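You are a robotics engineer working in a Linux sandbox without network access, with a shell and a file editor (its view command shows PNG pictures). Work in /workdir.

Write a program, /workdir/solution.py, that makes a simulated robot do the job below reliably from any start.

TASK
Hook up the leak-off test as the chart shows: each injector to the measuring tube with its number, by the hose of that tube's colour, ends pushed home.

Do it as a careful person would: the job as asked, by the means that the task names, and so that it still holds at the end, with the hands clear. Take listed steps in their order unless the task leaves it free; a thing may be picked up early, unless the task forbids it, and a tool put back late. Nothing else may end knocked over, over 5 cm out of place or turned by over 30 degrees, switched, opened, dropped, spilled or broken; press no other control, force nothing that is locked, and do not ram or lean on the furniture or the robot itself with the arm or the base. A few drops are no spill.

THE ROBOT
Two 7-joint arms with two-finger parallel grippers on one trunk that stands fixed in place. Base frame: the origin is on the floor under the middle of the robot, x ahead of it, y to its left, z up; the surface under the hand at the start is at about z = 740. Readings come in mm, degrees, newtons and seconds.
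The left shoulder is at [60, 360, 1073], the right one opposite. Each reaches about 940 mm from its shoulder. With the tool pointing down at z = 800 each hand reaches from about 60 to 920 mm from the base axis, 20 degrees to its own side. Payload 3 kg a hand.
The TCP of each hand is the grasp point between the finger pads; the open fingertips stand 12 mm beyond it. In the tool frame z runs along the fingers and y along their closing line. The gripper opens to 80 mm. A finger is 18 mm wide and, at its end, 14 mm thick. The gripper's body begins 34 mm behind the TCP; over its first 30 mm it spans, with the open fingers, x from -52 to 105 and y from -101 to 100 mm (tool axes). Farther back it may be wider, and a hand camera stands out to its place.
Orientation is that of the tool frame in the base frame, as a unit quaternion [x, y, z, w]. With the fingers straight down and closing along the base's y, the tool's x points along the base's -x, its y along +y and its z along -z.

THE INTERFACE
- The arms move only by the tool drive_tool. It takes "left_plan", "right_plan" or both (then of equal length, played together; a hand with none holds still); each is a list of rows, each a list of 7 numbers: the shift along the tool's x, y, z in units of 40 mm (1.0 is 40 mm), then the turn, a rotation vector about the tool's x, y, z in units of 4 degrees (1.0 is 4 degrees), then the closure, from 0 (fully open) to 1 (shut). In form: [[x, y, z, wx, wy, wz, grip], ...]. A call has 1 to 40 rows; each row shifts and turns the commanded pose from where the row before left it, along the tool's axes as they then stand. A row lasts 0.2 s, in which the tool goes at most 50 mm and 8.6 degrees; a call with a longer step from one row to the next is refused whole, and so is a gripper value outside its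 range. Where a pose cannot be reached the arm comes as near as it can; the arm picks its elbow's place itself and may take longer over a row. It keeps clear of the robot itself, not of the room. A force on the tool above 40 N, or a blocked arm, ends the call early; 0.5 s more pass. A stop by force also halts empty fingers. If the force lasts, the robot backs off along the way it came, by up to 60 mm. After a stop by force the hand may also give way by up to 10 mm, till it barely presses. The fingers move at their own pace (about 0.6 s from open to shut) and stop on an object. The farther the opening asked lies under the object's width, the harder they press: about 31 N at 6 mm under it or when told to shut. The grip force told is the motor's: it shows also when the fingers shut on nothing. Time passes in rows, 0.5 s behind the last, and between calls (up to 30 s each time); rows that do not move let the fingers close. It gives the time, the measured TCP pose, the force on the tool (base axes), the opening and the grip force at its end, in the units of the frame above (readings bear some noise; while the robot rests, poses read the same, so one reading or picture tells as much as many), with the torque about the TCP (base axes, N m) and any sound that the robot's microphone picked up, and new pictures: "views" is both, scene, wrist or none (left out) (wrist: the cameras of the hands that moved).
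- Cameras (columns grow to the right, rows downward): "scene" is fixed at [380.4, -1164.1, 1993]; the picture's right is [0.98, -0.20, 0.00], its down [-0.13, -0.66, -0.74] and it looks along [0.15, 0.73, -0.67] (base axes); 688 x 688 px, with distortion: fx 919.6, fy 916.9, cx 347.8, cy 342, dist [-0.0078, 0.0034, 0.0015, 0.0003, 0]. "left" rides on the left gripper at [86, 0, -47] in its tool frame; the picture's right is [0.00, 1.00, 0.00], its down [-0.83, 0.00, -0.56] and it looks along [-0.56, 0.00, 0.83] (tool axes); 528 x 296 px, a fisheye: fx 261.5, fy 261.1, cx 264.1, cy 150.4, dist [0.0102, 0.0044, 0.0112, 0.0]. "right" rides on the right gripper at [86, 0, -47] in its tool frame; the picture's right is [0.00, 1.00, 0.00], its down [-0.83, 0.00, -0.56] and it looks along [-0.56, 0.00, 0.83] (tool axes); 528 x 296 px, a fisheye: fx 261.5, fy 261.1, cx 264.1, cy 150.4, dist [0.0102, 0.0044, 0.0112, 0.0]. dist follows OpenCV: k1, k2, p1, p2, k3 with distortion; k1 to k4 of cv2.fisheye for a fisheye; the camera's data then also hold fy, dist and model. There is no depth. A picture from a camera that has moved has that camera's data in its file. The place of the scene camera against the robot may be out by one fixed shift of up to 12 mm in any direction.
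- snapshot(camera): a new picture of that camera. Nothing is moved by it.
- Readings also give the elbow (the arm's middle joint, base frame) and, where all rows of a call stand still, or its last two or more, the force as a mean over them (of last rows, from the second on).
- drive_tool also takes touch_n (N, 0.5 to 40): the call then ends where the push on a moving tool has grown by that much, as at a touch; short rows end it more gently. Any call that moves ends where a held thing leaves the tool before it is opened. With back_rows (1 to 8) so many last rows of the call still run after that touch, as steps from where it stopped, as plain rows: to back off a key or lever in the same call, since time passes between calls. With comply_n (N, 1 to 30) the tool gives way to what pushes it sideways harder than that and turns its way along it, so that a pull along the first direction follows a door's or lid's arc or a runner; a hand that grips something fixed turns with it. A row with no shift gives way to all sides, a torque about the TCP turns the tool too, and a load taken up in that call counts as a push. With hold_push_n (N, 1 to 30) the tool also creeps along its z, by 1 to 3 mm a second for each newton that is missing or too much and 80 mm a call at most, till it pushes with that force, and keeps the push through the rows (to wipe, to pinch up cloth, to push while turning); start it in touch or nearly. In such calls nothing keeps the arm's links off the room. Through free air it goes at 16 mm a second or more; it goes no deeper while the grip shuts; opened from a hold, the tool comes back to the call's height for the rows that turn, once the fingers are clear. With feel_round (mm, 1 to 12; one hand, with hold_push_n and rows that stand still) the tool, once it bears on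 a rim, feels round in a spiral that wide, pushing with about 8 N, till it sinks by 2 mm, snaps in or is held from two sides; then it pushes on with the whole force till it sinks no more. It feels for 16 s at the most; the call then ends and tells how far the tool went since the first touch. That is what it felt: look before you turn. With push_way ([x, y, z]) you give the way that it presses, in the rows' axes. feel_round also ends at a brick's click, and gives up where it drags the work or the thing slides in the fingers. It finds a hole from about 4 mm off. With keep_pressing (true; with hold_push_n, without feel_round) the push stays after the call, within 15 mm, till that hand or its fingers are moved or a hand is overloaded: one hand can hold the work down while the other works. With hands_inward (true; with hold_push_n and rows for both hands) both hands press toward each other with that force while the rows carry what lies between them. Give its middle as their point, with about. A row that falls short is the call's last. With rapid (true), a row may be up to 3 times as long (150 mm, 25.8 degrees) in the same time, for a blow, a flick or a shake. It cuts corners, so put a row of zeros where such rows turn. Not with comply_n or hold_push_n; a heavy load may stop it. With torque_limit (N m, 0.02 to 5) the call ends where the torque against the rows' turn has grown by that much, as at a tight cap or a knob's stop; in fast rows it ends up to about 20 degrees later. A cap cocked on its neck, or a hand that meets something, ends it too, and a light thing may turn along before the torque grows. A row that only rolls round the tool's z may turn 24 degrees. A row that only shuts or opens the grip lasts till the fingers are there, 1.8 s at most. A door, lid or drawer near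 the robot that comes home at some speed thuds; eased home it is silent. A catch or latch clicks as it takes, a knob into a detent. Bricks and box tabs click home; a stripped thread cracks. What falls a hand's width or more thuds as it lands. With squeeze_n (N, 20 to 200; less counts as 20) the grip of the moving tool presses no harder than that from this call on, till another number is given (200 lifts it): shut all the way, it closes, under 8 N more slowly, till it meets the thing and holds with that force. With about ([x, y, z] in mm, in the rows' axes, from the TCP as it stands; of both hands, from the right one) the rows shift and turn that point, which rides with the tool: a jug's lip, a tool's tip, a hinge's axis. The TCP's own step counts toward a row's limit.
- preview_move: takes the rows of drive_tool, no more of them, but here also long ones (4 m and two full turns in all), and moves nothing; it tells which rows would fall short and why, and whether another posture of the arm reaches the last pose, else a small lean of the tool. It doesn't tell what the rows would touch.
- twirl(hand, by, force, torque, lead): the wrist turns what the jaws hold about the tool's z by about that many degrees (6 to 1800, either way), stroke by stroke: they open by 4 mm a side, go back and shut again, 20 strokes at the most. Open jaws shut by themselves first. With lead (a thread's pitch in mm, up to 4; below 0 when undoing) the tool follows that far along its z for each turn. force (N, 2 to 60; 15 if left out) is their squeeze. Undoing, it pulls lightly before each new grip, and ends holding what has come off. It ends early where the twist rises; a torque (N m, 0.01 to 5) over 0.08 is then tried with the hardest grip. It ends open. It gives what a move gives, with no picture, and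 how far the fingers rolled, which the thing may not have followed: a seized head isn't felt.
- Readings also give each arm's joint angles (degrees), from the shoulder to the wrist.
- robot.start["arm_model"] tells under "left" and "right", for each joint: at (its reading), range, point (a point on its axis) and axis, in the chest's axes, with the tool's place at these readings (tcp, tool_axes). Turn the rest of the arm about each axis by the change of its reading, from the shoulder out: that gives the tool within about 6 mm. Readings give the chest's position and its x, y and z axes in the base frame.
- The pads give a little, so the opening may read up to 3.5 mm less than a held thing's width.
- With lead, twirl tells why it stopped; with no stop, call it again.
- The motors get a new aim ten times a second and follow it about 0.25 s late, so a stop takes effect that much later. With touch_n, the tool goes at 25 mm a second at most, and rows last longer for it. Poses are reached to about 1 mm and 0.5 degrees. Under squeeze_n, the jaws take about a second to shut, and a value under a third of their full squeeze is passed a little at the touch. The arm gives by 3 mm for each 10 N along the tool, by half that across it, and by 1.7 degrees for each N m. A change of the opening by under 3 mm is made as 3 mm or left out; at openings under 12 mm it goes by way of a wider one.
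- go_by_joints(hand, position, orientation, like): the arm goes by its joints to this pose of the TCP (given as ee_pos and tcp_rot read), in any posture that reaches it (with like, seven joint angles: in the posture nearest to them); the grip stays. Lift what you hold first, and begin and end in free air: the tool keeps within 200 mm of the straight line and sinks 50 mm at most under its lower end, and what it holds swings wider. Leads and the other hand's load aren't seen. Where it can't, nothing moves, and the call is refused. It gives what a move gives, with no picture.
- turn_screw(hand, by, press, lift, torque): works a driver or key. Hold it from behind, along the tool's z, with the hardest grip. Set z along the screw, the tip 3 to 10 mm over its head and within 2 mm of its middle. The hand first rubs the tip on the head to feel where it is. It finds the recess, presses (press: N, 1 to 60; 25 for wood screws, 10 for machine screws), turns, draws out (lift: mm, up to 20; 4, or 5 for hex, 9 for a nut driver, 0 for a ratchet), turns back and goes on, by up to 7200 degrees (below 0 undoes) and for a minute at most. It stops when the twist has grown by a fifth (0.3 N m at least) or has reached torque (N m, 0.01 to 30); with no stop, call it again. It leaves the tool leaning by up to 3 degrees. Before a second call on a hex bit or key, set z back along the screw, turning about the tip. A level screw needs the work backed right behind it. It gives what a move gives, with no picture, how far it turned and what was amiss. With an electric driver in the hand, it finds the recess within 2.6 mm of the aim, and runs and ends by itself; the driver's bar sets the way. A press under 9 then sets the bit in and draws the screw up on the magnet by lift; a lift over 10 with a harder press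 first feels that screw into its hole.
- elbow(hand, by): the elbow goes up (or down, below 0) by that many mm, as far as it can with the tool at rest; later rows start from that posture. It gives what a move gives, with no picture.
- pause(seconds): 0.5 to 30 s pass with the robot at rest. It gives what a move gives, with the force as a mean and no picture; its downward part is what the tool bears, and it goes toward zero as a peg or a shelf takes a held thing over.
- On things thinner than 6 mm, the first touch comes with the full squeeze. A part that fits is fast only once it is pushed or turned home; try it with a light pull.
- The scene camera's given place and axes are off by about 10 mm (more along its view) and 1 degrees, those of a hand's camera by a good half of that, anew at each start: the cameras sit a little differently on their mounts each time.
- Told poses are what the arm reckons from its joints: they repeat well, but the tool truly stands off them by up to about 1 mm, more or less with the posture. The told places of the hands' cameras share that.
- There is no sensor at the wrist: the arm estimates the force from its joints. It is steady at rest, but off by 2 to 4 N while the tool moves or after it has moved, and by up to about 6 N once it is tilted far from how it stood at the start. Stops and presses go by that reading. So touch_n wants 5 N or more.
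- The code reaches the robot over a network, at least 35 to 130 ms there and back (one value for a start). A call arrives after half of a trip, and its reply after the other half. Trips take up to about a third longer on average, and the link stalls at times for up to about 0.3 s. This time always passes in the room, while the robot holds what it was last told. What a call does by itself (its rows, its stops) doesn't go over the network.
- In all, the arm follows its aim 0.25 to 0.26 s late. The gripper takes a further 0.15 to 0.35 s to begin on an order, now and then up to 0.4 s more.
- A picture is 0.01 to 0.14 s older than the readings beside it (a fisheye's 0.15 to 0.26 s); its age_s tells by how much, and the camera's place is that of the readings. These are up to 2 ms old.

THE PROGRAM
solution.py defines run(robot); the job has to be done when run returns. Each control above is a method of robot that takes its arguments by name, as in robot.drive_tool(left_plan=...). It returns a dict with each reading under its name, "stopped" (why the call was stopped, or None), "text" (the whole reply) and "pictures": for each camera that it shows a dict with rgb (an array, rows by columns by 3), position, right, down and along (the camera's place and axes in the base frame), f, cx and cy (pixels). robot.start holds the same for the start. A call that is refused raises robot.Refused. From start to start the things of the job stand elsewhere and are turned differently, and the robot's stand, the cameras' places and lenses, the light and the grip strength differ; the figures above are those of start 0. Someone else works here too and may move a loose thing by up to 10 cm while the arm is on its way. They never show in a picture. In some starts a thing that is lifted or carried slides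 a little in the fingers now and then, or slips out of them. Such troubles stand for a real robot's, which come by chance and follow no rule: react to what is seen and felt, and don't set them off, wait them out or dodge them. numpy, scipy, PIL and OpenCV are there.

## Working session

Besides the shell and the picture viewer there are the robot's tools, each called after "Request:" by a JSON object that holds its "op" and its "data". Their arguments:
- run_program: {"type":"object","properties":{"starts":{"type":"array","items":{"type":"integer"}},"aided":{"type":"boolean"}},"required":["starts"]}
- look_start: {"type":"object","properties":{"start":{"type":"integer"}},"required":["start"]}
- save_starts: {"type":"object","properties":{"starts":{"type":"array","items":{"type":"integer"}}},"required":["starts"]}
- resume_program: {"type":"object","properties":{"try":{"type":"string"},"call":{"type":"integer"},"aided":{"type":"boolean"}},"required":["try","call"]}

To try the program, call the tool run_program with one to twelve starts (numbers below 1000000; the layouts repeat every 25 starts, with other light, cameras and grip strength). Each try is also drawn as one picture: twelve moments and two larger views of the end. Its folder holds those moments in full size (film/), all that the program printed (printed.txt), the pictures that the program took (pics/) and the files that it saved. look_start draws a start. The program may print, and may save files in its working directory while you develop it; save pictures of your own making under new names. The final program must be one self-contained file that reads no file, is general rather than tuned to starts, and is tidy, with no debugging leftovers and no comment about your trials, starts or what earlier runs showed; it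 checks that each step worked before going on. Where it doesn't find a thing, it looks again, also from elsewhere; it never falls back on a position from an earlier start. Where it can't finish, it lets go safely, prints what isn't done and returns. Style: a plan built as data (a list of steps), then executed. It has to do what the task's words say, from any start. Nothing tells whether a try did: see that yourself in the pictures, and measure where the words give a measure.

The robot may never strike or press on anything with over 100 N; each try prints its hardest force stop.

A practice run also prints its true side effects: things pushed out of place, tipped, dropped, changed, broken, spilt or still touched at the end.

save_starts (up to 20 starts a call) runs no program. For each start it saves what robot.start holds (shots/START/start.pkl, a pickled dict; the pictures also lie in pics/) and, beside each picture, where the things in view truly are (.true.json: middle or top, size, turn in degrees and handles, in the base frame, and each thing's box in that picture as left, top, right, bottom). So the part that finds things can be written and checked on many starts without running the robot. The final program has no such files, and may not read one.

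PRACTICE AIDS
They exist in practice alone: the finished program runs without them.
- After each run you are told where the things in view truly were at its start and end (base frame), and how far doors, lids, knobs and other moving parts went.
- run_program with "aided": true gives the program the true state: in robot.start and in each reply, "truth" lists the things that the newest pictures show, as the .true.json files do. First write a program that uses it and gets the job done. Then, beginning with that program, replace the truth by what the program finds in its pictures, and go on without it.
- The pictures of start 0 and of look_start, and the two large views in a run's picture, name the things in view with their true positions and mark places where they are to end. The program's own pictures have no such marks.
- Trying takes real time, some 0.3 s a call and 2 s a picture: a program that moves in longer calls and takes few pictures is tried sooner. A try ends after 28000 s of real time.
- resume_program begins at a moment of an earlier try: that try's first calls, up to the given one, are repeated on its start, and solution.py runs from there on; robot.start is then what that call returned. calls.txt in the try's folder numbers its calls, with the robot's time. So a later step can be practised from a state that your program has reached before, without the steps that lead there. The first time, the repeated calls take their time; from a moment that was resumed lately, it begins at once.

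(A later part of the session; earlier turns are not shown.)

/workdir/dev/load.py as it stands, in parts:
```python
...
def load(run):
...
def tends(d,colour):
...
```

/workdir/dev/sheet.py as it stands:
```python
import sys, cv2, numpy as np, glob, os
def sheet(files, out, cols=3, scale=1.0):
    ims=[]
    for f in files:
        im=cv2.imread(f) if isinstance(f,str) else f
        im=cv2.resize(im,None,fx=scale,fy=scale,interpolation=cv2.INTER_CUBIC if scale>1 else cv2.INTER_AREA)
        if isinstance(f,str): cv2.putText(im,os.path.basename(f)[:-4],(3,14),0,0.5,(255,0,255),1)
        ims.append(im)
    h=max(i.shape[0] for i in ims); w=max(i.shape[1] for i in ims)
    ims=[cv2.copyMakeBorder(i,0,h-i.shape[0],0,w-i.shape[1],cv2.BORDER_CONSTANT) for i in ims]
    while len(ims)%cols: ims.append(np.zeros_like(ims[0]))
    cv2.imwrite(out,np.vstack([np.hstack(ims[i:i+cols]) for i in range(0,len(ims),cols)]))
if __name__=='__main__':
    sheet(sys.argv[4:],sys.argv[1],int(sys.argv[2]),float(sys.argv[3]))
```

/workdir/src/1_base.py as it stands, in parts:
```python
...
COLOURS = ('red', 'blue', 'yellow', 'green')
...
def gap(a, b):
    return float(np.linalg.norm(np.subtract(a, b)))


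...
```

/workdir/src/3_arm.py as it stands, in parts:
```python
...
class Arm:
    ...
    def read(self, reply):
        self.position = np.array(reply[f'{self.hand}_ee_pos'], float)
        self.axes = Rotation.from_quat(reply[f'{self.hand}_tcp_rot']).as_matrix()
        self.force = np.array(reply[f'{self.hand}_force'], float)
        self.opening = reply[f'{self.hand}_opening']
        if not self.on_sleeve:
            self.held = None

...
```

View /workdir/v/a.png

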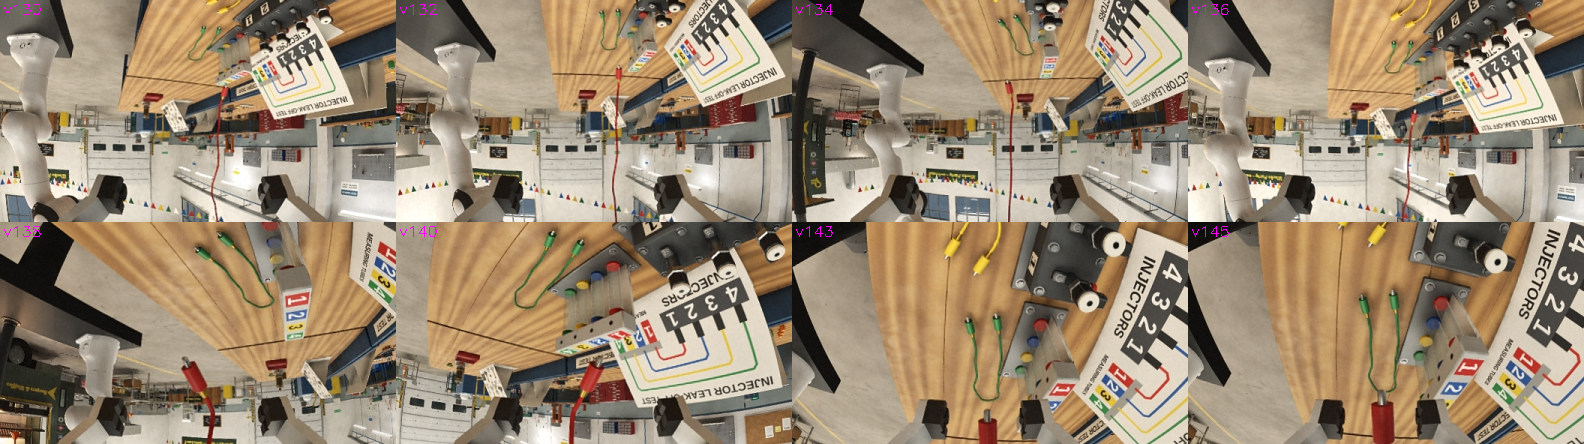

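```bash
cd /workdir && cat > dev/t14.py <<'E'
exec(open('/workdir/dev/load.py').read())
import sys
for run in sys.argv[1:]:
    get,job=load('runs/'+run); L=open(f'runs/{run}/log.txt').read().split('\n'); last={}
    for i,l in enumerate(L):
        m=re.match(r'#(\d+) \S+\s+took (.) P.*End\((.) \[(.*?)\] \[(.*?)\] s(\S+)\)',l)
        if m:
            n=int(m[1]); col=[c for c in COLOURS if c[0]==m[3]][0]; d=get.V[max(k for k in get.V if k<n)]
            c,a,t=min(tends(d,col),key=lambda e:gap(e[0],d['position']))
            hc=np.array(eval(m[4])); ha=np.array(eval(m[5]))/100
            last[m[2]]=(hc,np.degrees(np.arctan2(ha[2],ha[0])),(c-d['position'])@d['axes'],None if a is None else a@d['axes'],t,col,m[6])
        m=re.match(r'#(\d+) \S+ plug (\w+) (\d)',l)
        if m: kind,num=m[2],int(m[3])
        if 'unplug' in l: last.pop('R',None)
        m=re.match(r'#(\d+) \S+\s+true held',l)
        if m:
            d=get.V[int(m[1])]; h=d['hand'][0].upper()
            if h not in last: continue
            hc,ang,tc,ta,t0,col,sc=last[h]; port=job.ports[kind,num]
            c,a,t=min(tends(d,col),key=lambda e:gap(e[0],d['position']))
            B=np.array([[.766,0,.643],[0,1,0],[-.643,0,.766]])
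            now=(c-d['position'])@d['axes']; an=None if a is None else a@d['axes']
            f=lambda a:'  ? ' if a is None else f'{np.degrees(np.arctan2(a[2],a[0])):4.0f}'
            res=[x for x in L[i+1:i+30] if 'seated' in x or 'XX' in x][:1]
            print(run[9:],kind[0],num,'fit',(B@hc).round(1),f'{ang:.0f}',sc,'| pre',(B@(tc-hc)).round(1),f(ta),'lat',None if ta is None else round(np.degrees(ta[1])),'| port',(B@(now-hc)).round(1),f(an),t,'OK' if res and 'seated' in res[0] else 'fail')
E
python3 dev/t14.py $(ls runs | grep 014) | sed 's/  */ /g'; for s in 0 3 9 13 22 16; do grep ' kit ' runs/014_start$s/log.txt | cut -c9-150; done
```

```text
0 t 1 fit [4.9 0. 6. ] 41 0.90 | pre [-0.2 -1.3 0.8] ? lat None | port [-1.7 -0.4 1.8] 40 92 OK
0 i 1 fit [5.5 0. 5.8] 40 1.00 | pre [0.8 1.1 0.2] 43 lat 3 | port [ 1.2 -0.2 0.2] ? 4 fail
0 t 2 fit [6. 0. 6.4] 40 0.84 | pre [-0.1 -1. -1. ] ? lat None | port [-0.5 0.2 -0.1] 40 89 OK
0 i 2 fit [4.7 0. 5.9] 40 0.76 | pre [0.7 0.2 1.3] 38 lat 1 | port [ 0.2 -0.5 1.7] 42 1 fail
13 t 1 fit [4.6 0. 7.2] 42 1.00 | pre [-1.8 -0.8 3.7] 40 lat -15 | port [-2.4 0. 6. ] 39 92 fail
13 t 1 fit [7. 0. 7.7] 41 0.99 | pre [-0.6 -1.2 0.2] 39 lat -18 | port [-1. -0.1 1.5] 41 91 OK
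13 i 1 fit [4. 0. 5.7] 41 0.98 | pre [ 0.2 0.1 -0.2] ? lat None | port [-1.9 -0.7 -1.1] ? 2 OK
13 t 2 fit [7.8 0. 7.4] 40 0.73 | pre [-1.8 -0.5 -1. ] ? lat None | port [-1.7 -0. 0.4] 40 90 OK
13 i 2 fit [6.2 0. 6.6] 41 0.77 | pre [-0.2 1.9 -0.2] 39 lat -5 | port [0.5 0.4 0.1] 39 2 fail
13 t 3 fit [7. 0. 8.] 38 0.85 | pre [-1. -2.5 -0. ] 37 lat -3 | port [-1.5 -0.4 0.6] 38 90 OK
13 i 3 fit [7.6 0. 7.6] 43 0.69 | pre [ 0.6 3. -0.9] ? lat None | port [-0.2 -0. 0. ] 35 7 fail
13 t 4 fit [5.4 0. 6. ] 48 1.00 | pre [-0.9 -1.4 0.2] 45 lat -8 | port [-0.3 0.5 -0.1] 42 94 OK
13 i 4 fit [4.8 0. 6.4] 41 0.91 | pre [ 0. -0.5 -0.4] ? lat None | port [ 0.1 -0.4 -0.5] 39 0 fail
16 t 1 fit [5.4 0. 6.6] 41 1.00 | pre [-0.8 -1.2 0.2] 38 lat -5 | port [ 1.2 0.4 -0.3] 37 92 OK
16 i 1 fit [4.8 0. 5.5] 40 0.99 | pre [-0.2 1.5 -0.7] ? lat None | port [-0.2 0.2 -1.4] 38 1 fail
16 t 2 fit [3.5 0. 6.3] 43 0.71 | pre [-0.5 -0.4 0. ] 40 lat -2 | port [ 0.3 -0.3 -0. ] 40 92 OK
16 i 2 fit [5.8 0. 5.3] 36 0.57 | pre [-0.7 3.4 0.1] ? lat None | port [0.4 0.4 0.3] 40 4 OK
16 t 3 fit [3.8 0. 6.2] 42 0.53 | pre [ 0.8 -0.9 0.3] ? lat None | port [ 0.8 -0.8 -1.3] 31 101 fail
16 t 4 fit [6.6 0. 6.6] 40 0.84 | pre [ 0. -1.1 1. ] 36 lat -1 | port [1.2 0.1 0.4] 32 97 OK
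16 i 4 fit [7.3 0. 4.7] 42 0.97 | pre [-0.4 3.8 -0.6] ? lat None | port [-0.1 0.5 -0.1] 42 0 OK
22 t 1 fit [6. 0. 6.4] 41 1.00 | pre [ 0.1 0.3 -0.9] ? lat None | port [ 0.5 0.2 -0.6] 38 92 OK
22 i 1 fit [6.5 0. 5.9] 40 0.76 | pre [-0.5 0.7 -1. ] ? lat None | port [ 0.1 0.6 -1.1] ? 3 OK
22 t 2 fit [6.8 0. 7.2] 41 0.96 | pre [ 1. -0.1 0.7] 43 lat -1 | port [ 1.8 0.9 -0.2] 42 90 OK
22 i 2 fit [7.9 0. 6.6] 38 0.77 | pre [-0.5 3.5 -0.9] ? lat None | port [-0.9 -0.2 -0.3] 40 1 OK
22 t 3 fit [7. 0. 7.1] 41 0.90 | pre [ 1.2 -0. -1. ] 40 lat 2 | port [ 1.9 0.3 -1.1] 41 88 OK
22 i 3 fit [4.9 0. 6.9] 40 0.80 | pre [ 0.3 -1.7 -0.6] ? lat None | port [ 0.4 0.1 -0.3] 44 2 OK
3 t 1 fit [5. 0. 5.6] 40 1.00 | pre [-0.9 -1.6 1. ] ? lat None | port [-1.4 -0.1 0.6] 37 91 OK
3 i 1 fit [5.1 0. 5.3] 40 0.82 | pre [ 0.6 1.1 -1.2] 41 lat 3 | port [0.4 0.8 0.4] ? 1 fail
3 i 1 fit [5.6 0. 7. ] 40 0.84 | pre [ 1.4 2.6 -1. ] 42 lat 30 | port [8.1 1.2 1.3] ? 10 fail
3 t 3 fit [3. 0. 6.9] 42 0.97 | pre [-0.8 0.7 0. ] ? lat None | port [-1.2 -0.3 -0.2] 39 92 OK
3 i 3 fit [7.2 0. 6.2] 40 0.71 | pre [ 0.9 0.4 -1.6] 37 lat 7 | port [ 0.5 1.8 -0.8] 36 3 fail
9 t 1 fit [6.8 0. 5.3] 41 0.81 | pre [ 0.4 -1.1 0.9] ? lat None | port [ 0.5 -0.7 -0.8] 38 92 OK
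9 i 1 fit [5.7 0. 5.8] 41 0.81 | pre [-0.7 0.2 0.1] 40 lat 2 | port [0.7 1. 2.2] 37 3 fail
9 i 1 fit [5.4 0. 6.2] 38 0.87 | pre [ 0.4 -0.1 -0. ] 30 lat 39 | port [6.8 1.4 0.9] ? 8 fail
9 t 3 fit [4.4 0. 6.3] 38 0.59 | pre [ 0.8 -1.2 -0.5] ? lat None | port [ 1.1 -0.4 -1.1] 42 86 OK
9 i 3 fit [3.7 0. 6.3] 40 0.69 | pre [0.4 1.9 0.5] 39 lat 5 | port [1. 1.2 0.6] 40 1 fail
9 t 4 fit [3.7 0. 5.1] 37 0.82 | pre [ 2.1 -4. 2.8] ? lat None | port [ 3.4 -0.8 1.9] 42 84 fail
9 t 4 fit [6.7 0. 5.9] 41 0.55 | pre [ 0.4 -1.2 1.9] ? lat None | port [ 1. -0.1 0.6] 41 89 OK
9 i 4 fit [5. 0. 5.8] 41 0.61 | pre [-0.6 1.4 0.7] 41 lat 1 | port [0.2 1.1 1.8] 37 7 fail
9 i 4 fit [5.5 0. 6.1] 41 0.98 | pre [0.9 4.3 0.1] ? lat None | port [6.6 1.6 0.7] 46 3 fail
kit [[[744.1, -129.8, 874.8] 0.09] [[750.3, 145.0, 865.2] -0.02]] [[2.3, -1.5, -8.9, 0.3, 0.6, 0.4] [2.5, -4.9, -8.1, 0.3, 0.3, 0.6]] [green y
kit [[[793.4, -230.3, 874.4] -0.15] [[799.8, 44.5, 865.4] -0.14]] [[-4.0, 1.7, 4.9, -0.2, 0.3, 0.2] [2.5, 0.3, -9.6, 0.4, -0.1, -0.9]] [green 
kit [[[743.6, -29.4, 874.1] 0.00] [[749.5, 245.4, 864.8] 0.06]] [[-2.3, -1.3, 2.6, -0.4, 0.5, 0.2] [2.9, 3.2, 12.8, 0.0, -0.3, -0.0]] [green y
kit [[[793.7, -179.5, 874.6] 0.11] [[799.1, 95.5, 865.1] 0.20]] [[2.8, 3.7, -9.4, 0.3, 0.3, -0.3] [2.2, -4.4, -3.2, -0.4, -0.0, -0.8]] [green 
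kit [[[794.3, -30.1, 875.4] 0.05] [[800.7, 245.0, 865.1] 0.10]] [[-2.5, 3.6, 2.4, -0.7, 0.1, -0.2] [3.9, -1.8, -6.5, -0.2, 0.4, -0.1]] [green 
kit [[[743.1, -180.0, 874.1] -0.30] [[750.2, 94.9, 864.8] -0.20]] [[-0.9, 4.0, 2.2, 0.3, 0.2, 0.5] [9.0, 1.8, 3.3, -0.1, -0.5, -0.6]] [green y
```

```bash
cd /workdir && wc -l src/*.py && cat src/1_base.py src/3_arm.py
```

```text
  147 src/1_base.py
  286 src/2_see.py
  153 src/3_arm.py
  372 src/4_job.py
  958 total
"""Hooks up the injector leak-off test.

The hand cameras locate the tube and injector ports, and are calibrated on them.  One hand
lifts a hose off the bench until its ends dangle.  The hands then take the two ends in the
air, the right one pushes its end into the tube and the left one its end into the injector.
Lengths are in mm, angles in degrees, positions in the base frame.
"""
import itertools
from dataclasses import dataclass, replace

import cv2
import numpy as np
from scipy.ndimage import map_coordinates, maximum_filter
from scipy.optimize import least_squares, linear_sum_assignment
from scipy.spatial.transform import Rotation

X, Y, Z = np.eye(3)
COLOURS = ('red', 'blue', 'yellow', 'green')

BENCH = 740.0
RADIUS, HALF, TIP = 7.0, 13.0, 10.0     # a hose end: radius and half length of its sleeve, length of its tip
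HOSE_RADIUS = 2.5
CRUISE = 1000.0                         # the tool clears the kit and its hoses at this height
HOIST = 1410.0                          # a hose held at this height dangles clear of them
SPACING = {'tube': 42.0, 'injector': 65.0}
HEIGHT = {'tube': 135.0, 'injector': 125.0}
SOLIDS = {                              # boxes about the middle of each row of ports
    'tube': [((0, -86, -135), (28, 86, 12)), ((-24, -100, -135), (51, 100, -128))],
    'injector': [((-45, -136, -125), (45, 136, -61)), ((-60, -156, -125), (60, 156, -118)),
                 ((-30, -110, -65), (30, 110, -52)), ((-16, -114, -65), (30, 114, 0))],
}


class Setback(Exception):
    """An attempt did not work; the step may be tried again."""


def unit(vector):
    return vector / max(np.linalg.norm(vector), 1e-9)


def gap(a, b):
    return float(np.linalg.norm(np.subtract(a, b)))


def wrap(angle):
    return (angle + 180.0) % 360.0 - 180.0


def heading(yaw, rise=0.0):
    yaw, rise = np.radians([yaw, rise])
    return np.array([np.cos(yaw) * np.cos(rise), np.sin(yaw) * np.cos(rise), np.sin(rise)])


def bearing(vector):
    return float(np.degrees(np.arctan2(vector[1], vector[0])))


def frame(yaw):
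    return np.stack([heading(yaw), heading(yaw + 90), Z], axis=1)


def corners(low, high):
    return np.array(list(itertools.product(*zip(low, high))), float)


def grid(*ranges):
    return np.stack(np.meshgrid(*ranges, indexing='ij'), axis=-1).astype(float)


@dataclass
class Pose:
    """A tool pose with a level closing line; with a positive pitch the fingers lean toward yaw."""
    position: np.ndarray
    yaw: float = 0.0
    pitch: float = 0.0

    @property
    def axes(self):
        return np.stack([-heading(self.yaw, self.pitch), heading(self.yaw + 90),
                         heading(self.yaw, self.pitch - 90)], axis=1)

    def shifted(self, shift):
        return Pose(self.position + shift, self.yaw, self.pitch)

    def at_height(self, z):
        return self.shifted(Z * (z - self.position[2]))

    def toward(self, other, share):
        return Pose(self.position + share * (other.position - self.position),
                    self.yaw + share * (other.yaw - self.yaw), self.pitch + share * (other.pitch - self.pitch))

    def steps_to(self, other, step, turn):
        spin = np.hypot(other.yaw - self.yaw, other.pitch - self.pitch)
        return int(max(gap(self.position, other.position) / step, spin / turn)) + 1


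@dataclass
class End:
    """A hose end: the middle of its sleeve, and the way its tip points."""
    colour: str
    centre: np.ndarray
    axis: np.ndarray
    score: float = 0.0

    def moved(self, axes, shift):
        return replace(self, centre=axes @ self.centre + shift, axis=axes @ self.axis)


@dataclass
class Port:
    kind: str
    number: int
    mouth: np.ndarray
    yaw: float
    colour: str
    done: bool = False

    @property
    def inward(self):
        return heading(self.yaw) if self.kind == 'tube' else -Z

    @property
    def seat(self):
        """The hose end as it sits in this port."""
        return End(self.colour, self.mouth - HALF * self.inward, self.inward)

    def __str__(self):
        return f'{self.colour} hose to {self.kind} {self.number}'


@dataclass
class Row:
    """The four ports of the rack or of the injector block."""
    kind: str
    centre: np.ndarray
    yaw: float = 0.0

    @property
    def mouths(self):
        return self.centre + np.outer(np.arange(4) - 1.5, heading(self.yaw + 90)) * SPACING[self.kind]

    def clearance(self, points):
        """The least distance from the points to the solid parts that carry this row."""
        local = (points - self.centre) @ frame(self.yaw)
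        return min(np.linalg.norm(local - np.clip(local, low, high), axis=1).min()
                   for low, high in SOLIDS[self.kind])
# ---------------------------------------------------------------- the arms

def lattice(low, high, step=14):
    return grid(*[np.linspace(a, b, int((b - a) // step) + 2) for a, b in zip(low, high)]).reshape(-1, 3)


def finger_boxes(opening):
    """The pads and their brackets, as pairs of opposite corners in the tool frame."""
    half = opening / 2
    return [np.array(box) * (1, side, 1) for side in (-1, 1)
            for box in (((-9.5, half, -8), (9.5, half + 14, 12)), ((-11, half + 3, -34), (11, half + 30, -8)))]


HAND = np.vstack([lattice((-32, -101, -100), (32, 101, -34), 22), lattice((-52, -30, -110), (105, 30, -40), 22),
                  *[lattice(*np.sort(box, axis=0), 12) for box in finger_boxes(20)]])
GRIP = End('', np.array([0.6, 0.0, 8.3]), heading(0, 40))   # how a hose end is to lie in the tool frame


def pose_for(end, yaw, held=GRIP):
    """The tool pose at this yaw in which an end that is held so comes to be where this one is."""
    lean = np.arctan2(end.axis @ heading(yaw), -end.axis[2]) + np.arctan2(held.axis[0], held.axis[2])
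    pose = Pose(end.centre, yaw, np.degrees(lean))
    return pose.shifted(-pose.axes @ held.centre)


class Arm:
    """The readings of one arm, where it was last told to be, and what it holds."""

    def __init__(self, hand, start):
        self.hand = hand
        self.side = 1 if hand == 'left' else -1
        self.mount = np.zeros(6)
        self.gape = 80.0
        self.held = None    # a hose end in the tool frame, as long as it lies fit for plugging
        self.pose = Pose(np.zeros(3))
        self.read(start)
        self.resync()

    def read(self, reply):
        self.position = np.array(reply[f'{self.hand}_ee_pos'], float)
        self.axes = Rotation.from_quat(reply[f'{self.hand}_tcp_rot']).as_matrix()
        self.force = np.array(reply[f'{self.hand}_force'], float)
        self.opening = reply[f'{self.hand}_opening']
        if not self.on_sleeve:
            self.held = None

    @property
    def loaded(self):
        return self.gape == 0 and self.opening > 1.8

    @property
    def on_sleeve(self):
        return self.gape == 0 and abs(self.opening - 2 * RADIUS + 1.2) < 2.2

    def resync(self):
        yaw = self.pose.yaw + wrap(bearing(self.axes[:, 1]) - 90 - self.pose.yaw)
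        pitch = np.degrees(np.arctan2(self.axes[:, 2] @ heading(yaw), -self.axes[2, 2]))
        self.pose = Pose(self.position, yaw, pitch)
        self.aim = self.position, self.axes

    def unwound(self, pose):
        """The same pose with its yaw inside the range of this wrist."""
        return Pose(pose.position, wrap(pose.yaw + 60 * self.side) - 60 * self.side, pose.pitch)

    def slack(self, pose):
        """A rough measure of how far inside this arm's reach a pose lies."""
        wrist = pose.position - 207 * pose.axes[:, 2] - (60, 360 * self.side, 1073)
        spin = 160 - abs(self.unwound(pose).yaw + 60 * self.side)
        return min(705 - np.hypot(np.hypot(*wrist[:2]) - 88, wrist[2]), 3 * spin)

    def row_to(self, pose):
        """The next row of a plan, which takes the aim on to this pose."""
        position, axes = self.aim
        shift = (pose.position - position) @ axes / 40
        spin = Rotation.from_matrix(axes.T @ pose.axes).as_rotvec(degrees=True) / 4
        self.pose, self.aim = pose, (pose.position, pose.axes)
        return [float(value) for value in (*shift, *spin, 1 - self.gape / 80)]

    def over_to(self, goal):
        """A path that rises, crosses above everything on the bench, and comes down."""
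        return [pose.at_height(max(pose.position[2], CRUISE)) for pose in (self.pose, goal)] + [goal]

    def backed(self, distance):
        return self.pose.shifted(-distance * self.pose.axes[:, 2])

    def facing(self, x, aside, z, pitch, yaw=80.0):
        """A pose so far to this arm's own side, with the fingers toward the other side."""
        return Pose(np.array([x, aside * self.side, z]), -yaw * self.side, pitch)


class Rig:
    """Plays paths of tool poses on one arm or on both, and takes pictures."""

    def __init__(self, robot):
        self.robot = robot
        self.left, self.right = self.arms = [Arm(hand, robot.start) for hand in ('left', 'right')]
        self.sounds = ''

    def other(self, arm):
        return self.right if arm is self.left else self.left

    def call(self, control, **arguments):
        reply = getattr(self.robot, control)(**arguments)
        for arm in self.arms:
            arm.read(reply)
        self.sounds += ''.join(line for line in reply['text'].splitlines() if line.startswith('heard'))
        return reply['stopped']

    def drive(self, paths, step=44.0, turn=8.0, **options):
        """Plays a path for each of these arms, in step; returns why it was stopped, if it was."""
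        plans = {f'{arm.hand}_plan': [] for arm in paths}
        for goals in list(zip(*paths.values())) + [[path[-1] for path in paths.values()]]:
            legs = [(arm, arm.pose, arm.unwound(goal)) for arm, goal in zip(paths, goals)]
            count = max(start.steps_to(goal, step, turn) for _, start, goal in legs)
            for arm, start, goal in legs:
                plans[f'{arm.hand}_plan'] += [arm.row_to(start.toward(goal, (i + 1) / count)) for i in range(count)]
        for first in range(0, max(map(len, plans.values())), 40):
            stopped = self.call('drive_tool', **{name: rows[first:first + 40] for name, rows in plans.items()}, **options)
            if stopped:
                for arm in paths:
                    arm.resync()
                return stopped
        return None

    def move(self, paths, step=44.0, turn=8.0):
        """Plays paths through free air, and checks that the hands arrived and lost nothing."""
        loaded = [arm for arm in self.arms if arm.loaded]
        for _ in range(2):
            stopped = self.drive(paths, step, turn)
            if not all(arm.loaded for arm in loaded):
                raise Setback('the hose slipped out of the fingers')
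            if stopped:
                raise Setback(f'the move was stopped: {stopped}')
            if all(gap(arm.position, arm.pose.position) < 4.5 for arm in paths):
                return
            paths = {arm: path[-1:] for arm, path in paths.items()}
            for arm in paths:
                arm.resync()
        raise Setback('a hand did not get where it was sent')

    def jaws(self, arm, gape):
        if gape != arm.gape:
            arm.gape = gape
            self.call('drive_tool', **{f'{arm.hand}_plan': [[0.0] * 6 + [1 - gape / 80]]})

    def look(self, arm):
        picture = self.robot.snapshot(camera=arm.hand)['pictures'][arm.hand]
        fingers = [arm.position + corners(*box) @ arm.axes.T for box in finger_boxes(arm.opening)]
        return View(picture, arm.hand, arm.mount, fingers)

    def look_from(self, arm, path, step=44.0):
        self.move({arm: path}, step)
        return self.look(arm)
```

```bash
cd /workdir && cat src/4_job.py
```

```text
# ---------------------------------------------------------------- the job

PLUGGING_YAW = {'tube': 180.0, 'injector': -45.0}
PROBES = ((0, 0), (3, 0), (-3, 0), (0, 3), (0, -3))


class Job(Rig):
    def __init__(self, robot):
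        super().__init__(robot)
        self.rows, self.ports = [], {}
        self.overview = []
        self.tried = []
        self.takes = 0

    def stand_aside(self, *arms):
        self.move({arm: arm.over_to(arm.facing(450, 480, 1110, 15, 45)) for arm in arms})

    # ---- the kit

    def survey(self):
        """Finds the two rows of ports, and calibrates each hand camera on the row at its side."""
        sightings = []

        def sight(arm, pose):
            if arm.slack(pose) > 0:
                view = self.look_from(arm, arm.over_to(pose))
                sightings.append((view, dark_dots(view.rgb)))

        for kind, arm in (('tube', self.right), ('injector', self.left)):
            self.stand_aside(self.other(arm))
            for x, aside, z, pitch in ((650, 50, 990, 10), (650, -50, 990, 10), (690, 0, 960, 20), (660, 130, 970, 15),
                                       (660, -130, 970, 15), (600, 0, 1000, 25), (720, 0, 1000, 5)):
                sight(arm, Pose(np.array([x, 140 * arm.side + aside, z]), 0, pitch))
                row = agreed_row(sightings, kind)
                if row:
                    break
            else:
                raise Setback(f'the {kind} ports were not found')
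            for x, aside, z, yaw, pitch in ((-75, -60, 960, 35, 15), (-70, 0, 935, 0, 30), (-75, 60, 960, -35, 15),
                                            (-70, 0, 1000, 0, -15), (-150, 0, 950, 0, 5),
                                            (-90, -110 * arm.side, 965, -20 * arm.side, 18)):
                sight(arm, Pose(row.centre * (1, 1, 0) + (x, aside, z), yaw, pitch))
        self.rows, mounts, counts = adjust(sightings, [agreed_row(sightings, kind) for kind in SPACING])
        if min(counts.values()) < 14:
            raise Setback('too few ports were seen to calibrate the cameras')
        for arm in self.arms:
            arm.mount = mounts[arm.hand]
        self.number_ports(tube_colours([view for view, _ in sightings], self.rows[0]))

    def number_ports(self, colours):
        """As on the chart, both rows count outward from where they meet."""
        self.middle = np.mean([row.centre for row in self.rows], axis=0)
        for row in self.rows:
            order = np.argsort(np.linalg.norm(row.mouths - self.middle, axis=1))
            for number, i in enumerate(order, 1):
                colour = colours[i] if row.kind == 'tube' else self.ports['tube', number].colour
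                self.ports[row.kind, number] = Port(row.kind, number, row.mouths[i], row.yaw, colour)

    def pair(self, number):
        return [self.ports[kind, number] for kind in SPACING]

    def hooked(self, number):
        return bool(self.ports) and all(port.done for port in self.pair(number))

    def clearance(self, pose):
        """The least distance between the kit and the hand in this pose."""
        return min(row.clearance(pose.position + HAND @ pose.axes.T) for row in self.rows)

    def intrusion(self, pose):
        """How far the hand in this pose reaches in among the hoses that are hooked up."""
        sides = [port.mouth[1] for port in self.ports.values() if self.hooked(port.number)]
        if not sides:
            return 0.0
        x, y, z = (pose.position + HAND @ pose.axes.T).T
        depths = np.min([x - self.middle[0] + 200, y - min(sides) + 40, max(sides) + 40 - y, 950 - z], axis=0)
        return max(depths.max(), 0.0)

    def look_over(self, x=-140, y=0, pitch=-25):
        """A picture of each half of the bench, from above."""
        self.move({arm: arm.over_to(Pose(self.middle * (1, 1, 0) + (x, y + 230 * arm.side, CRUISE), 0, pitch))
                   for arm in self.arms})
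        for arm in self.arms:
            self.jaws(arm, 80.0)
        self.overview = [self.look(arm) for arm in self.arms]
        return self.overview

    # ---- getting a hose off the bench

    def best_hold(self, pieces, arms, near=None):
        """The cost, arm, tool pose and piece of the safest grip on one of these pieces of hose."""
        def doubt(piece):
            return (400 * piece.clutter + 80 * (1 - piece.score) + (piece.centre[2] - BENCH)
                    + 80 * sum(gap(piece.centre, spot) < 25 for spot in self.tried)
                    + (0.0 if near is None else 0.2 * gap(piece.centre, near)))

        holds = []
        for piece, arm, turn, pitch in itertools.product(sorted(pieces, key=doubt)[:300], arms, (0, 180), (0, 14)):
            lowest = BENCH + 0.6 + heading(pitch)[:2] @ (12, 9)
            pose = Pose(piece.centre, piece.yaw + turn, pitch).at_height(max(piece.centre[2] + 4, lowest))
            room, slack = self.clearance(pose), min(arm.slack(pose), arm.slack(pose.at_height(CRUISE)))
            if room > 8 and slack > 10:
                cost = (doubt(piece) + self.intrusion(pose) - min(room, 30) - min(slack, 60) / 3
                        + pitch + abs(wrap(pose.yaw + 80 * arm.side)) / 5 - arm.side * pose.position[1] / 30)
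                holds.append((cost, arm, pose, piece))
        return min(holds, key=lambda hold: hold[0], default=(np.inf, None, None, None))

    def search(self, colour):
        """The arm and the pose by which the hose may be gripped, judging from afar."""
        middle = np.array([self.middle[0] - 140, self.middle[1], BENCH + HOSE_RADIUS])
        pieces = []
        for lookout in ((), (-200, 100, -15), (-200, -100, -15), (-90, 0, -30)):
            for view in (self.overview if self.overview and not lookout else self.look_over(*lookout)):
                pieces += find_pieces([view], colour, middle, (220, 640), pitch=1.5)
            cost, arm, pose, _ = self.best_hold(pieces, self.arms)
            if cost < 90:
                break
        self.overview = []
        if not arm:
            raise Setback(f'no part of the {colour} hose lies open to a grip')
        return arm, pose

    def examine(self, arm, colour, rough):
        """The pose by which to grip the hose, measured in pictures from close above it."""
        views = []
        for ahead, aside, up in ((15, -35, 100), (15, 35, 100), (-25, 0, 90)):
            pose = Pose(rough.position + frame(rough.yaw) @ (ahead, aside, up), rough.yaw, -15)
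            while self.clearance(pose) < 20 or self.intrusion(pose) > self.intrusion(rough) + 15:
                pose = pose.shifted(10 * Z)
            rise = [level.at_height(max(arm.position[2], pose.position[2])) for level in (arm.pose, pose)]
            views.append(self.look_from(arm, rise + [pose] if views else arm.over_to(pose)))
        for heights in ((0, 4, 8), range(12, 70, 4)):
            levels = [rough.at_height(BENCH + HOSE_RADIUS + height).position for height in heights]
            pieces = [piece for level in levels for piece in find_pieces(views, colour, level, (90, 90))]
            cost, _, pose, piece = self.best_hold(pieces, [arm], rough.position)
            if cost < 200:
                return pose
        self.tried.append(rough.position)
        raise Setback(f'the {colour} hose cannot be gripped where it was seen')

    def pick(self, colour):
        arm, rough = self.search(colour)
        self.stand_aside(self.other(arm))
        pose = self.examine(arm, colour, rough)
        self.tried.append(pose.position)
        self.jaws(arm, 19.0)
        height = max(arm.position[2], pose.position[2] + 70)
        self.move({arm: [arm.pose.at_height(height), pose.at_height(height), pose.shifted(14 * Z)]}, step=25)
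        pose = pose.shifted(arm.pose.position - arm.position)
        self.drive({arm: [pose]}, step=4, touch_n=12)
        if arm.position[2] < pose.position[2] + 3:
            self.jaws(arm, 0.0)
        if not arm.loaded or arm.opening > 2 * HOSE_RADIUS + 1:
            self.jaws(arm, 19.0)
            self.move({arm: [arm.pose.shifted(20 * Z), arm.pose.at_height(CRUISE)]}, step=25)
            raise Setback(f'the grip missed the {colour} hose')
        top = self.hoist_pose(arm)
        self.move({arm: [arm.pose.shifted(140 * Z), top.shifted(Y * (pose.position[1] - top.position[1]))]}, step=20, turn=5)

    def lift(self, number):
        """Gets the hose into a hand, with both of its ends out of their ports."""
        for port in self.pair(number):
            if port.done:
                self.unplug(port)
        if not any(arm.loaded for arm in self.arms):
            self.pick(self.pair(number)[0].colour)

    # ---- taking the ends in the air

    def hoist_pose(self, arm):
        return arm.facing(min(self.middle[0] - 150, 615), 70, HOIST, 28)

    def spot_end(self, taker, holder, colour):
        """The dangling end that is easiest to take, judging from afar."""
        views = []
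        for ahead, z in ((-170, 1130), (-50, 1160), (70, 1120), (-110, 1060), (20, 1220)):
            position = np.array([holder.position[0] + ahead, holder.position[1] + 370 * taker.side, z])
            views.append(self.look_from(taker, taker.over_to(Pose(position, bearing(holder.position - position), 48))))
            ends = dangling_ends(views, colour, holder.position) if len(views) > 2 else []
            low = [end for end in ends if end.centre[2] < holder.position[2] - 140]
            if low and (len(low) > 1 or low[0].centre[2] < holder.position[2] - 330 or len(views) > 3):
                return max(low, key=lambda end: taker.side * end.centre[1])
        raise Setback(f'no dangling end of the {colour} hose is seen')

    def take(self, taker, holder, colour):
        """Grips a dangling end by its sleeve."""
        self.jaws(taker, 80.0)
        end = self.spot_end(taker, holder, colour)
        yaw, views = -taker.side * (80, 65, 95)[self.takes % 3], []
        self.takes += 1
        for turn in (-35, 35):
            pose = Pose(end.centre - 70 * heading(yaw + turn) + 35 * Z, yaw + turn, 35)
            views.append(self.look_from(taker, [pose.shifted(-60 * heading(yaw)), pose], step=30))
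        end = fit_end(views, end)
        self.jaws(taker, 42.0)
        for back in (45, 0):
            if end.score < 0.5:
                break
            views.append(self.look_from(taker, [pose_for(end, yaw).shifted(-back * heading(yaw))], step=14))
            end = fit_end(views, end)
            end.score = likeness(views[-1], end)
        held = end.moved(taker.axes.T, -taker.position @ taker.axes)
        if end.score > 0.5 and gap(held.centre * (1, 0.3, 1), GRIP.centre) < 4:
            self.jaws(taker, 0.0)
        if not taker.on_sleeve:
            self.jaws(taker, 42.0)
            self.move({taker: [taker.pose.shifted(-110 * heading(yaw))]}, step=20)
            raise Setback(f'the dangling {colour} end was missed')
        taker.held = replace(held, centre=held.centre * (1, 0, 1), axis=unit(held.axis * (1, 0, 1)))
        self.takes = 0

    def take_ends(self, number):
        """Changes grips until each hand holds an end fit for plugging."""
        for _ in range(2):
            holder = max(self.arms, key=lambda arm: (arm.held is not None, arm.loaded))
            taker = self.other(holder)
            if taker.held:
                return
            top = self.hoist_pose(holder)
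            if taker.loaded:
                beside = self.hoist_pose(taker).shifted(-60 * Z)
                self.move({holder: holder.over_to(top), taker: taker.over_to(beside)}, step=22, turn=6)
                self.jaws(taker, 60.0)
                self.move({taker: [taker.pose.shifted(20 * Z), taker.pose.shifted(150 * taker.side * Y)]}, step=25)
            else:
                self.stand_aside(taker)
                self.move({holder: holder.over_to(top)}, step=22, turn=6)
            self.take(taker, holder, self.pair(number)[0].colour)

    # ---- plugging

    def arm_for(self, port):
        return self.right if port.kind == 'tube' else self.left

    def push_home(self, arm, port, home):
        """Pushes the held end in by stages, feeling round for the hole; tells whether it snapped home."""
        across = np.array([np.cross(home.axes[:, 1], port.inward), home.axes[:, 1]])
        for probe in PROBES:
            line = home.shifted(probe @ across)
            self.move({arm: [line.shifted(-(TIP + 5) * port.inward)]}, step=6)
            line = line.shifted(arm.pose.position - arm.position)
            self.sounds, unloaded = '', arm.force
            for depth in range(-4, 21, 4):
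                self.drive({arm: [line.shifted(depth * port.inward)]}, step=2, touch_n=24)
                short, push = (home.position - arm.position) @ port.inward, (unloaded - arm.force) @ port.inward
                self.note(short, push)
                if 'snap' in self.sounds:
                    return True
                if not arm.on_sleeve or push > 30:
                    return False
                if short > TIP - 2.3:
                    break
            else:
                return False
            self.move({arm: [line.shifted(-(TIP + 5) * port.inward)]}, step=6)
        return False

    def note(self, *a):
        pass

    def plug(self, kind, number):
        port = self.ports[kind, number]
        arm = self.arm_for(port)
        if not arm.held:
            raise Setback(f'the end for {kind} {number} is not held')
        home = pose_for(port.seat, port.yaw + PLUGGING_YAW[kind], arm.held)
        before = home.shifted(-45 * port.inward)
        waiting = self.left.facing(self.middle[0] - 130, self.ports['tube', number].mouth[1] + 300, 1030, 30, 60)
        if kind == 'tube':
            self.move({self.left: [waiting.shifted(80 * Z - 60 * Y), waiting],
                       self.right: [Pose(before.position * (1, 1, 0) + (-90, 0, 1060), 130), before.at_height(980)]}, step=24, turn=6)
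        else:
            self.move({arm: [before.shifted(40 * Z - 50 * X)]}, step=20, turn=5)
        self.move({arm: [before]}, step=16, turn=5)
        if not self.push_home(arm, port, home):
            arm.held = None
            self.move({arm: [before, before.at_height(980) if kind == 'tube' else waiting]}, step=12, turn=5)
            raise Setback(f'the end did not snap into {kind} {number}')
        self.drive({arm: [Pose(arm.position + port.inward, home.yaw, home.pitch)]}, step=4)
        self.jaws(arm, 23.0)
        port.done = True
        view = self.look_from(arm, [arm.backed(50)], step=15)
        self.note('seated', likeness(view, port.seat))
        self.move({arm: [arm.backed(60)]}, step=25)
        self.stand_aside(arm)

    def unplug(self, port):
        """Pulls a seated end out, so that the other end of its hose can be taken in the air."""
        arm = self.arm_for(port)
        home = pose_for(port.seat, port.yaw + PLUGGING_YAW[port.kind])
        self.jaws(arm, 25.0)
        self.move({arm: arm.over_to(home.shifted(-100 * home.axes[:, 2]))})
        self.move({arm: [home.shifted(-15 * home.axes[:, 2])]}, step=15)
        self.drive({arm: [home.shifted(arm.pose.position - arm.position)]}, step=3, touch_n=12)
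        self.jaws(arm, 0.0)
        port.done = False
        if arm.on_sleeve:
            self.move({arm: [home.shifted(-20 * port.inward), home.shifted(-45 * port.inward)]}, step=3)
            arm.held = GRIP if arm.on_sleeve else None
        else:
            self.jaws(arm, 25.0)
            self.move({arm: [arm.backed(100)]}, step=15)

    def inspect(self):
        """Checks that every end that was plugged is still in its port."""
        views = []
        for lookout in ((), (-200, 60, 0), (-200, -60, 0)):
            views += self.look_over(*lookout)
            self.note([round(max(likeness(view, port.seat) for view in views), 2) for port in self.ports.values() if port.done])
            missing = [port for port in self.ports.values()
                       if port.done and max(likeness(view, port.seat) for view in views) < 0.3]
            if not missing:
                return
        for port in missing:
            port.done = False
        raise Setback(f'an end came out again: {missing[0]}')

    def let_go(self):
        """Lays whatever the hands hold on the bench, and takes them clear."""
        for arm in self.arms:
            if arm.loaded:
                if not self.other(arm).loaded:
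                    self.stand_aside(self.other(arm))
                spot = arm.facing(self.middle[0] - 170, 200, BENCH + 80, 0)
                self.move({arm: arm.over_to(spot)}, step=20, turn=5)
                self.jaws(arm, 60.0)
                self.stand_aside(arm)
        self.stand_aside(*self.arms)


# ---------------------------------------------------------------- the plan

@dataclass
class Stage:
    """Steps that are run in their order, and again from the first one until the goal is met."""
    goal: object
    steps: list
    attempts: int


def make_plan(job):
    plan = [Stage(lambda: bool(job.ports), [(job.survey,)], 2)]
    for number in (1, 2, 3, 4):
        steps = [(job.lift, number), (job.take_ends, number), (job.plug, 'tube', number),
                 (job.plug, 'injector', number), (job.inspect,)]
        plan.append(Stage(lambda number=number: job.hooked(number), steps, 6))
    return plan


def attempt(steps):
    try:
        for action, *arguments in steps:
            action(*arguments)
    except Setback as setback:
        print('Setback:', setback)


def run(robot):
    job = Job(robot)
    plan = make_plan(job)
    while stage := next((stage for stage in plan if stage.attempts and not stage.goal()), None):
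        stage.attempts -= 1
        attempt(stage.steps)
        if not (stage.attempts or stage.goal()):
            attempt([(job.let_go,)])
            if not job.ports:
                break
    attempt([(job.let_go,)])
    for port in job.ports.values():
        if not port.done:
            print('Not done:', port)
    if not job.ports:
        print('Not done: the kit was not found, no hose is hooked up')
```

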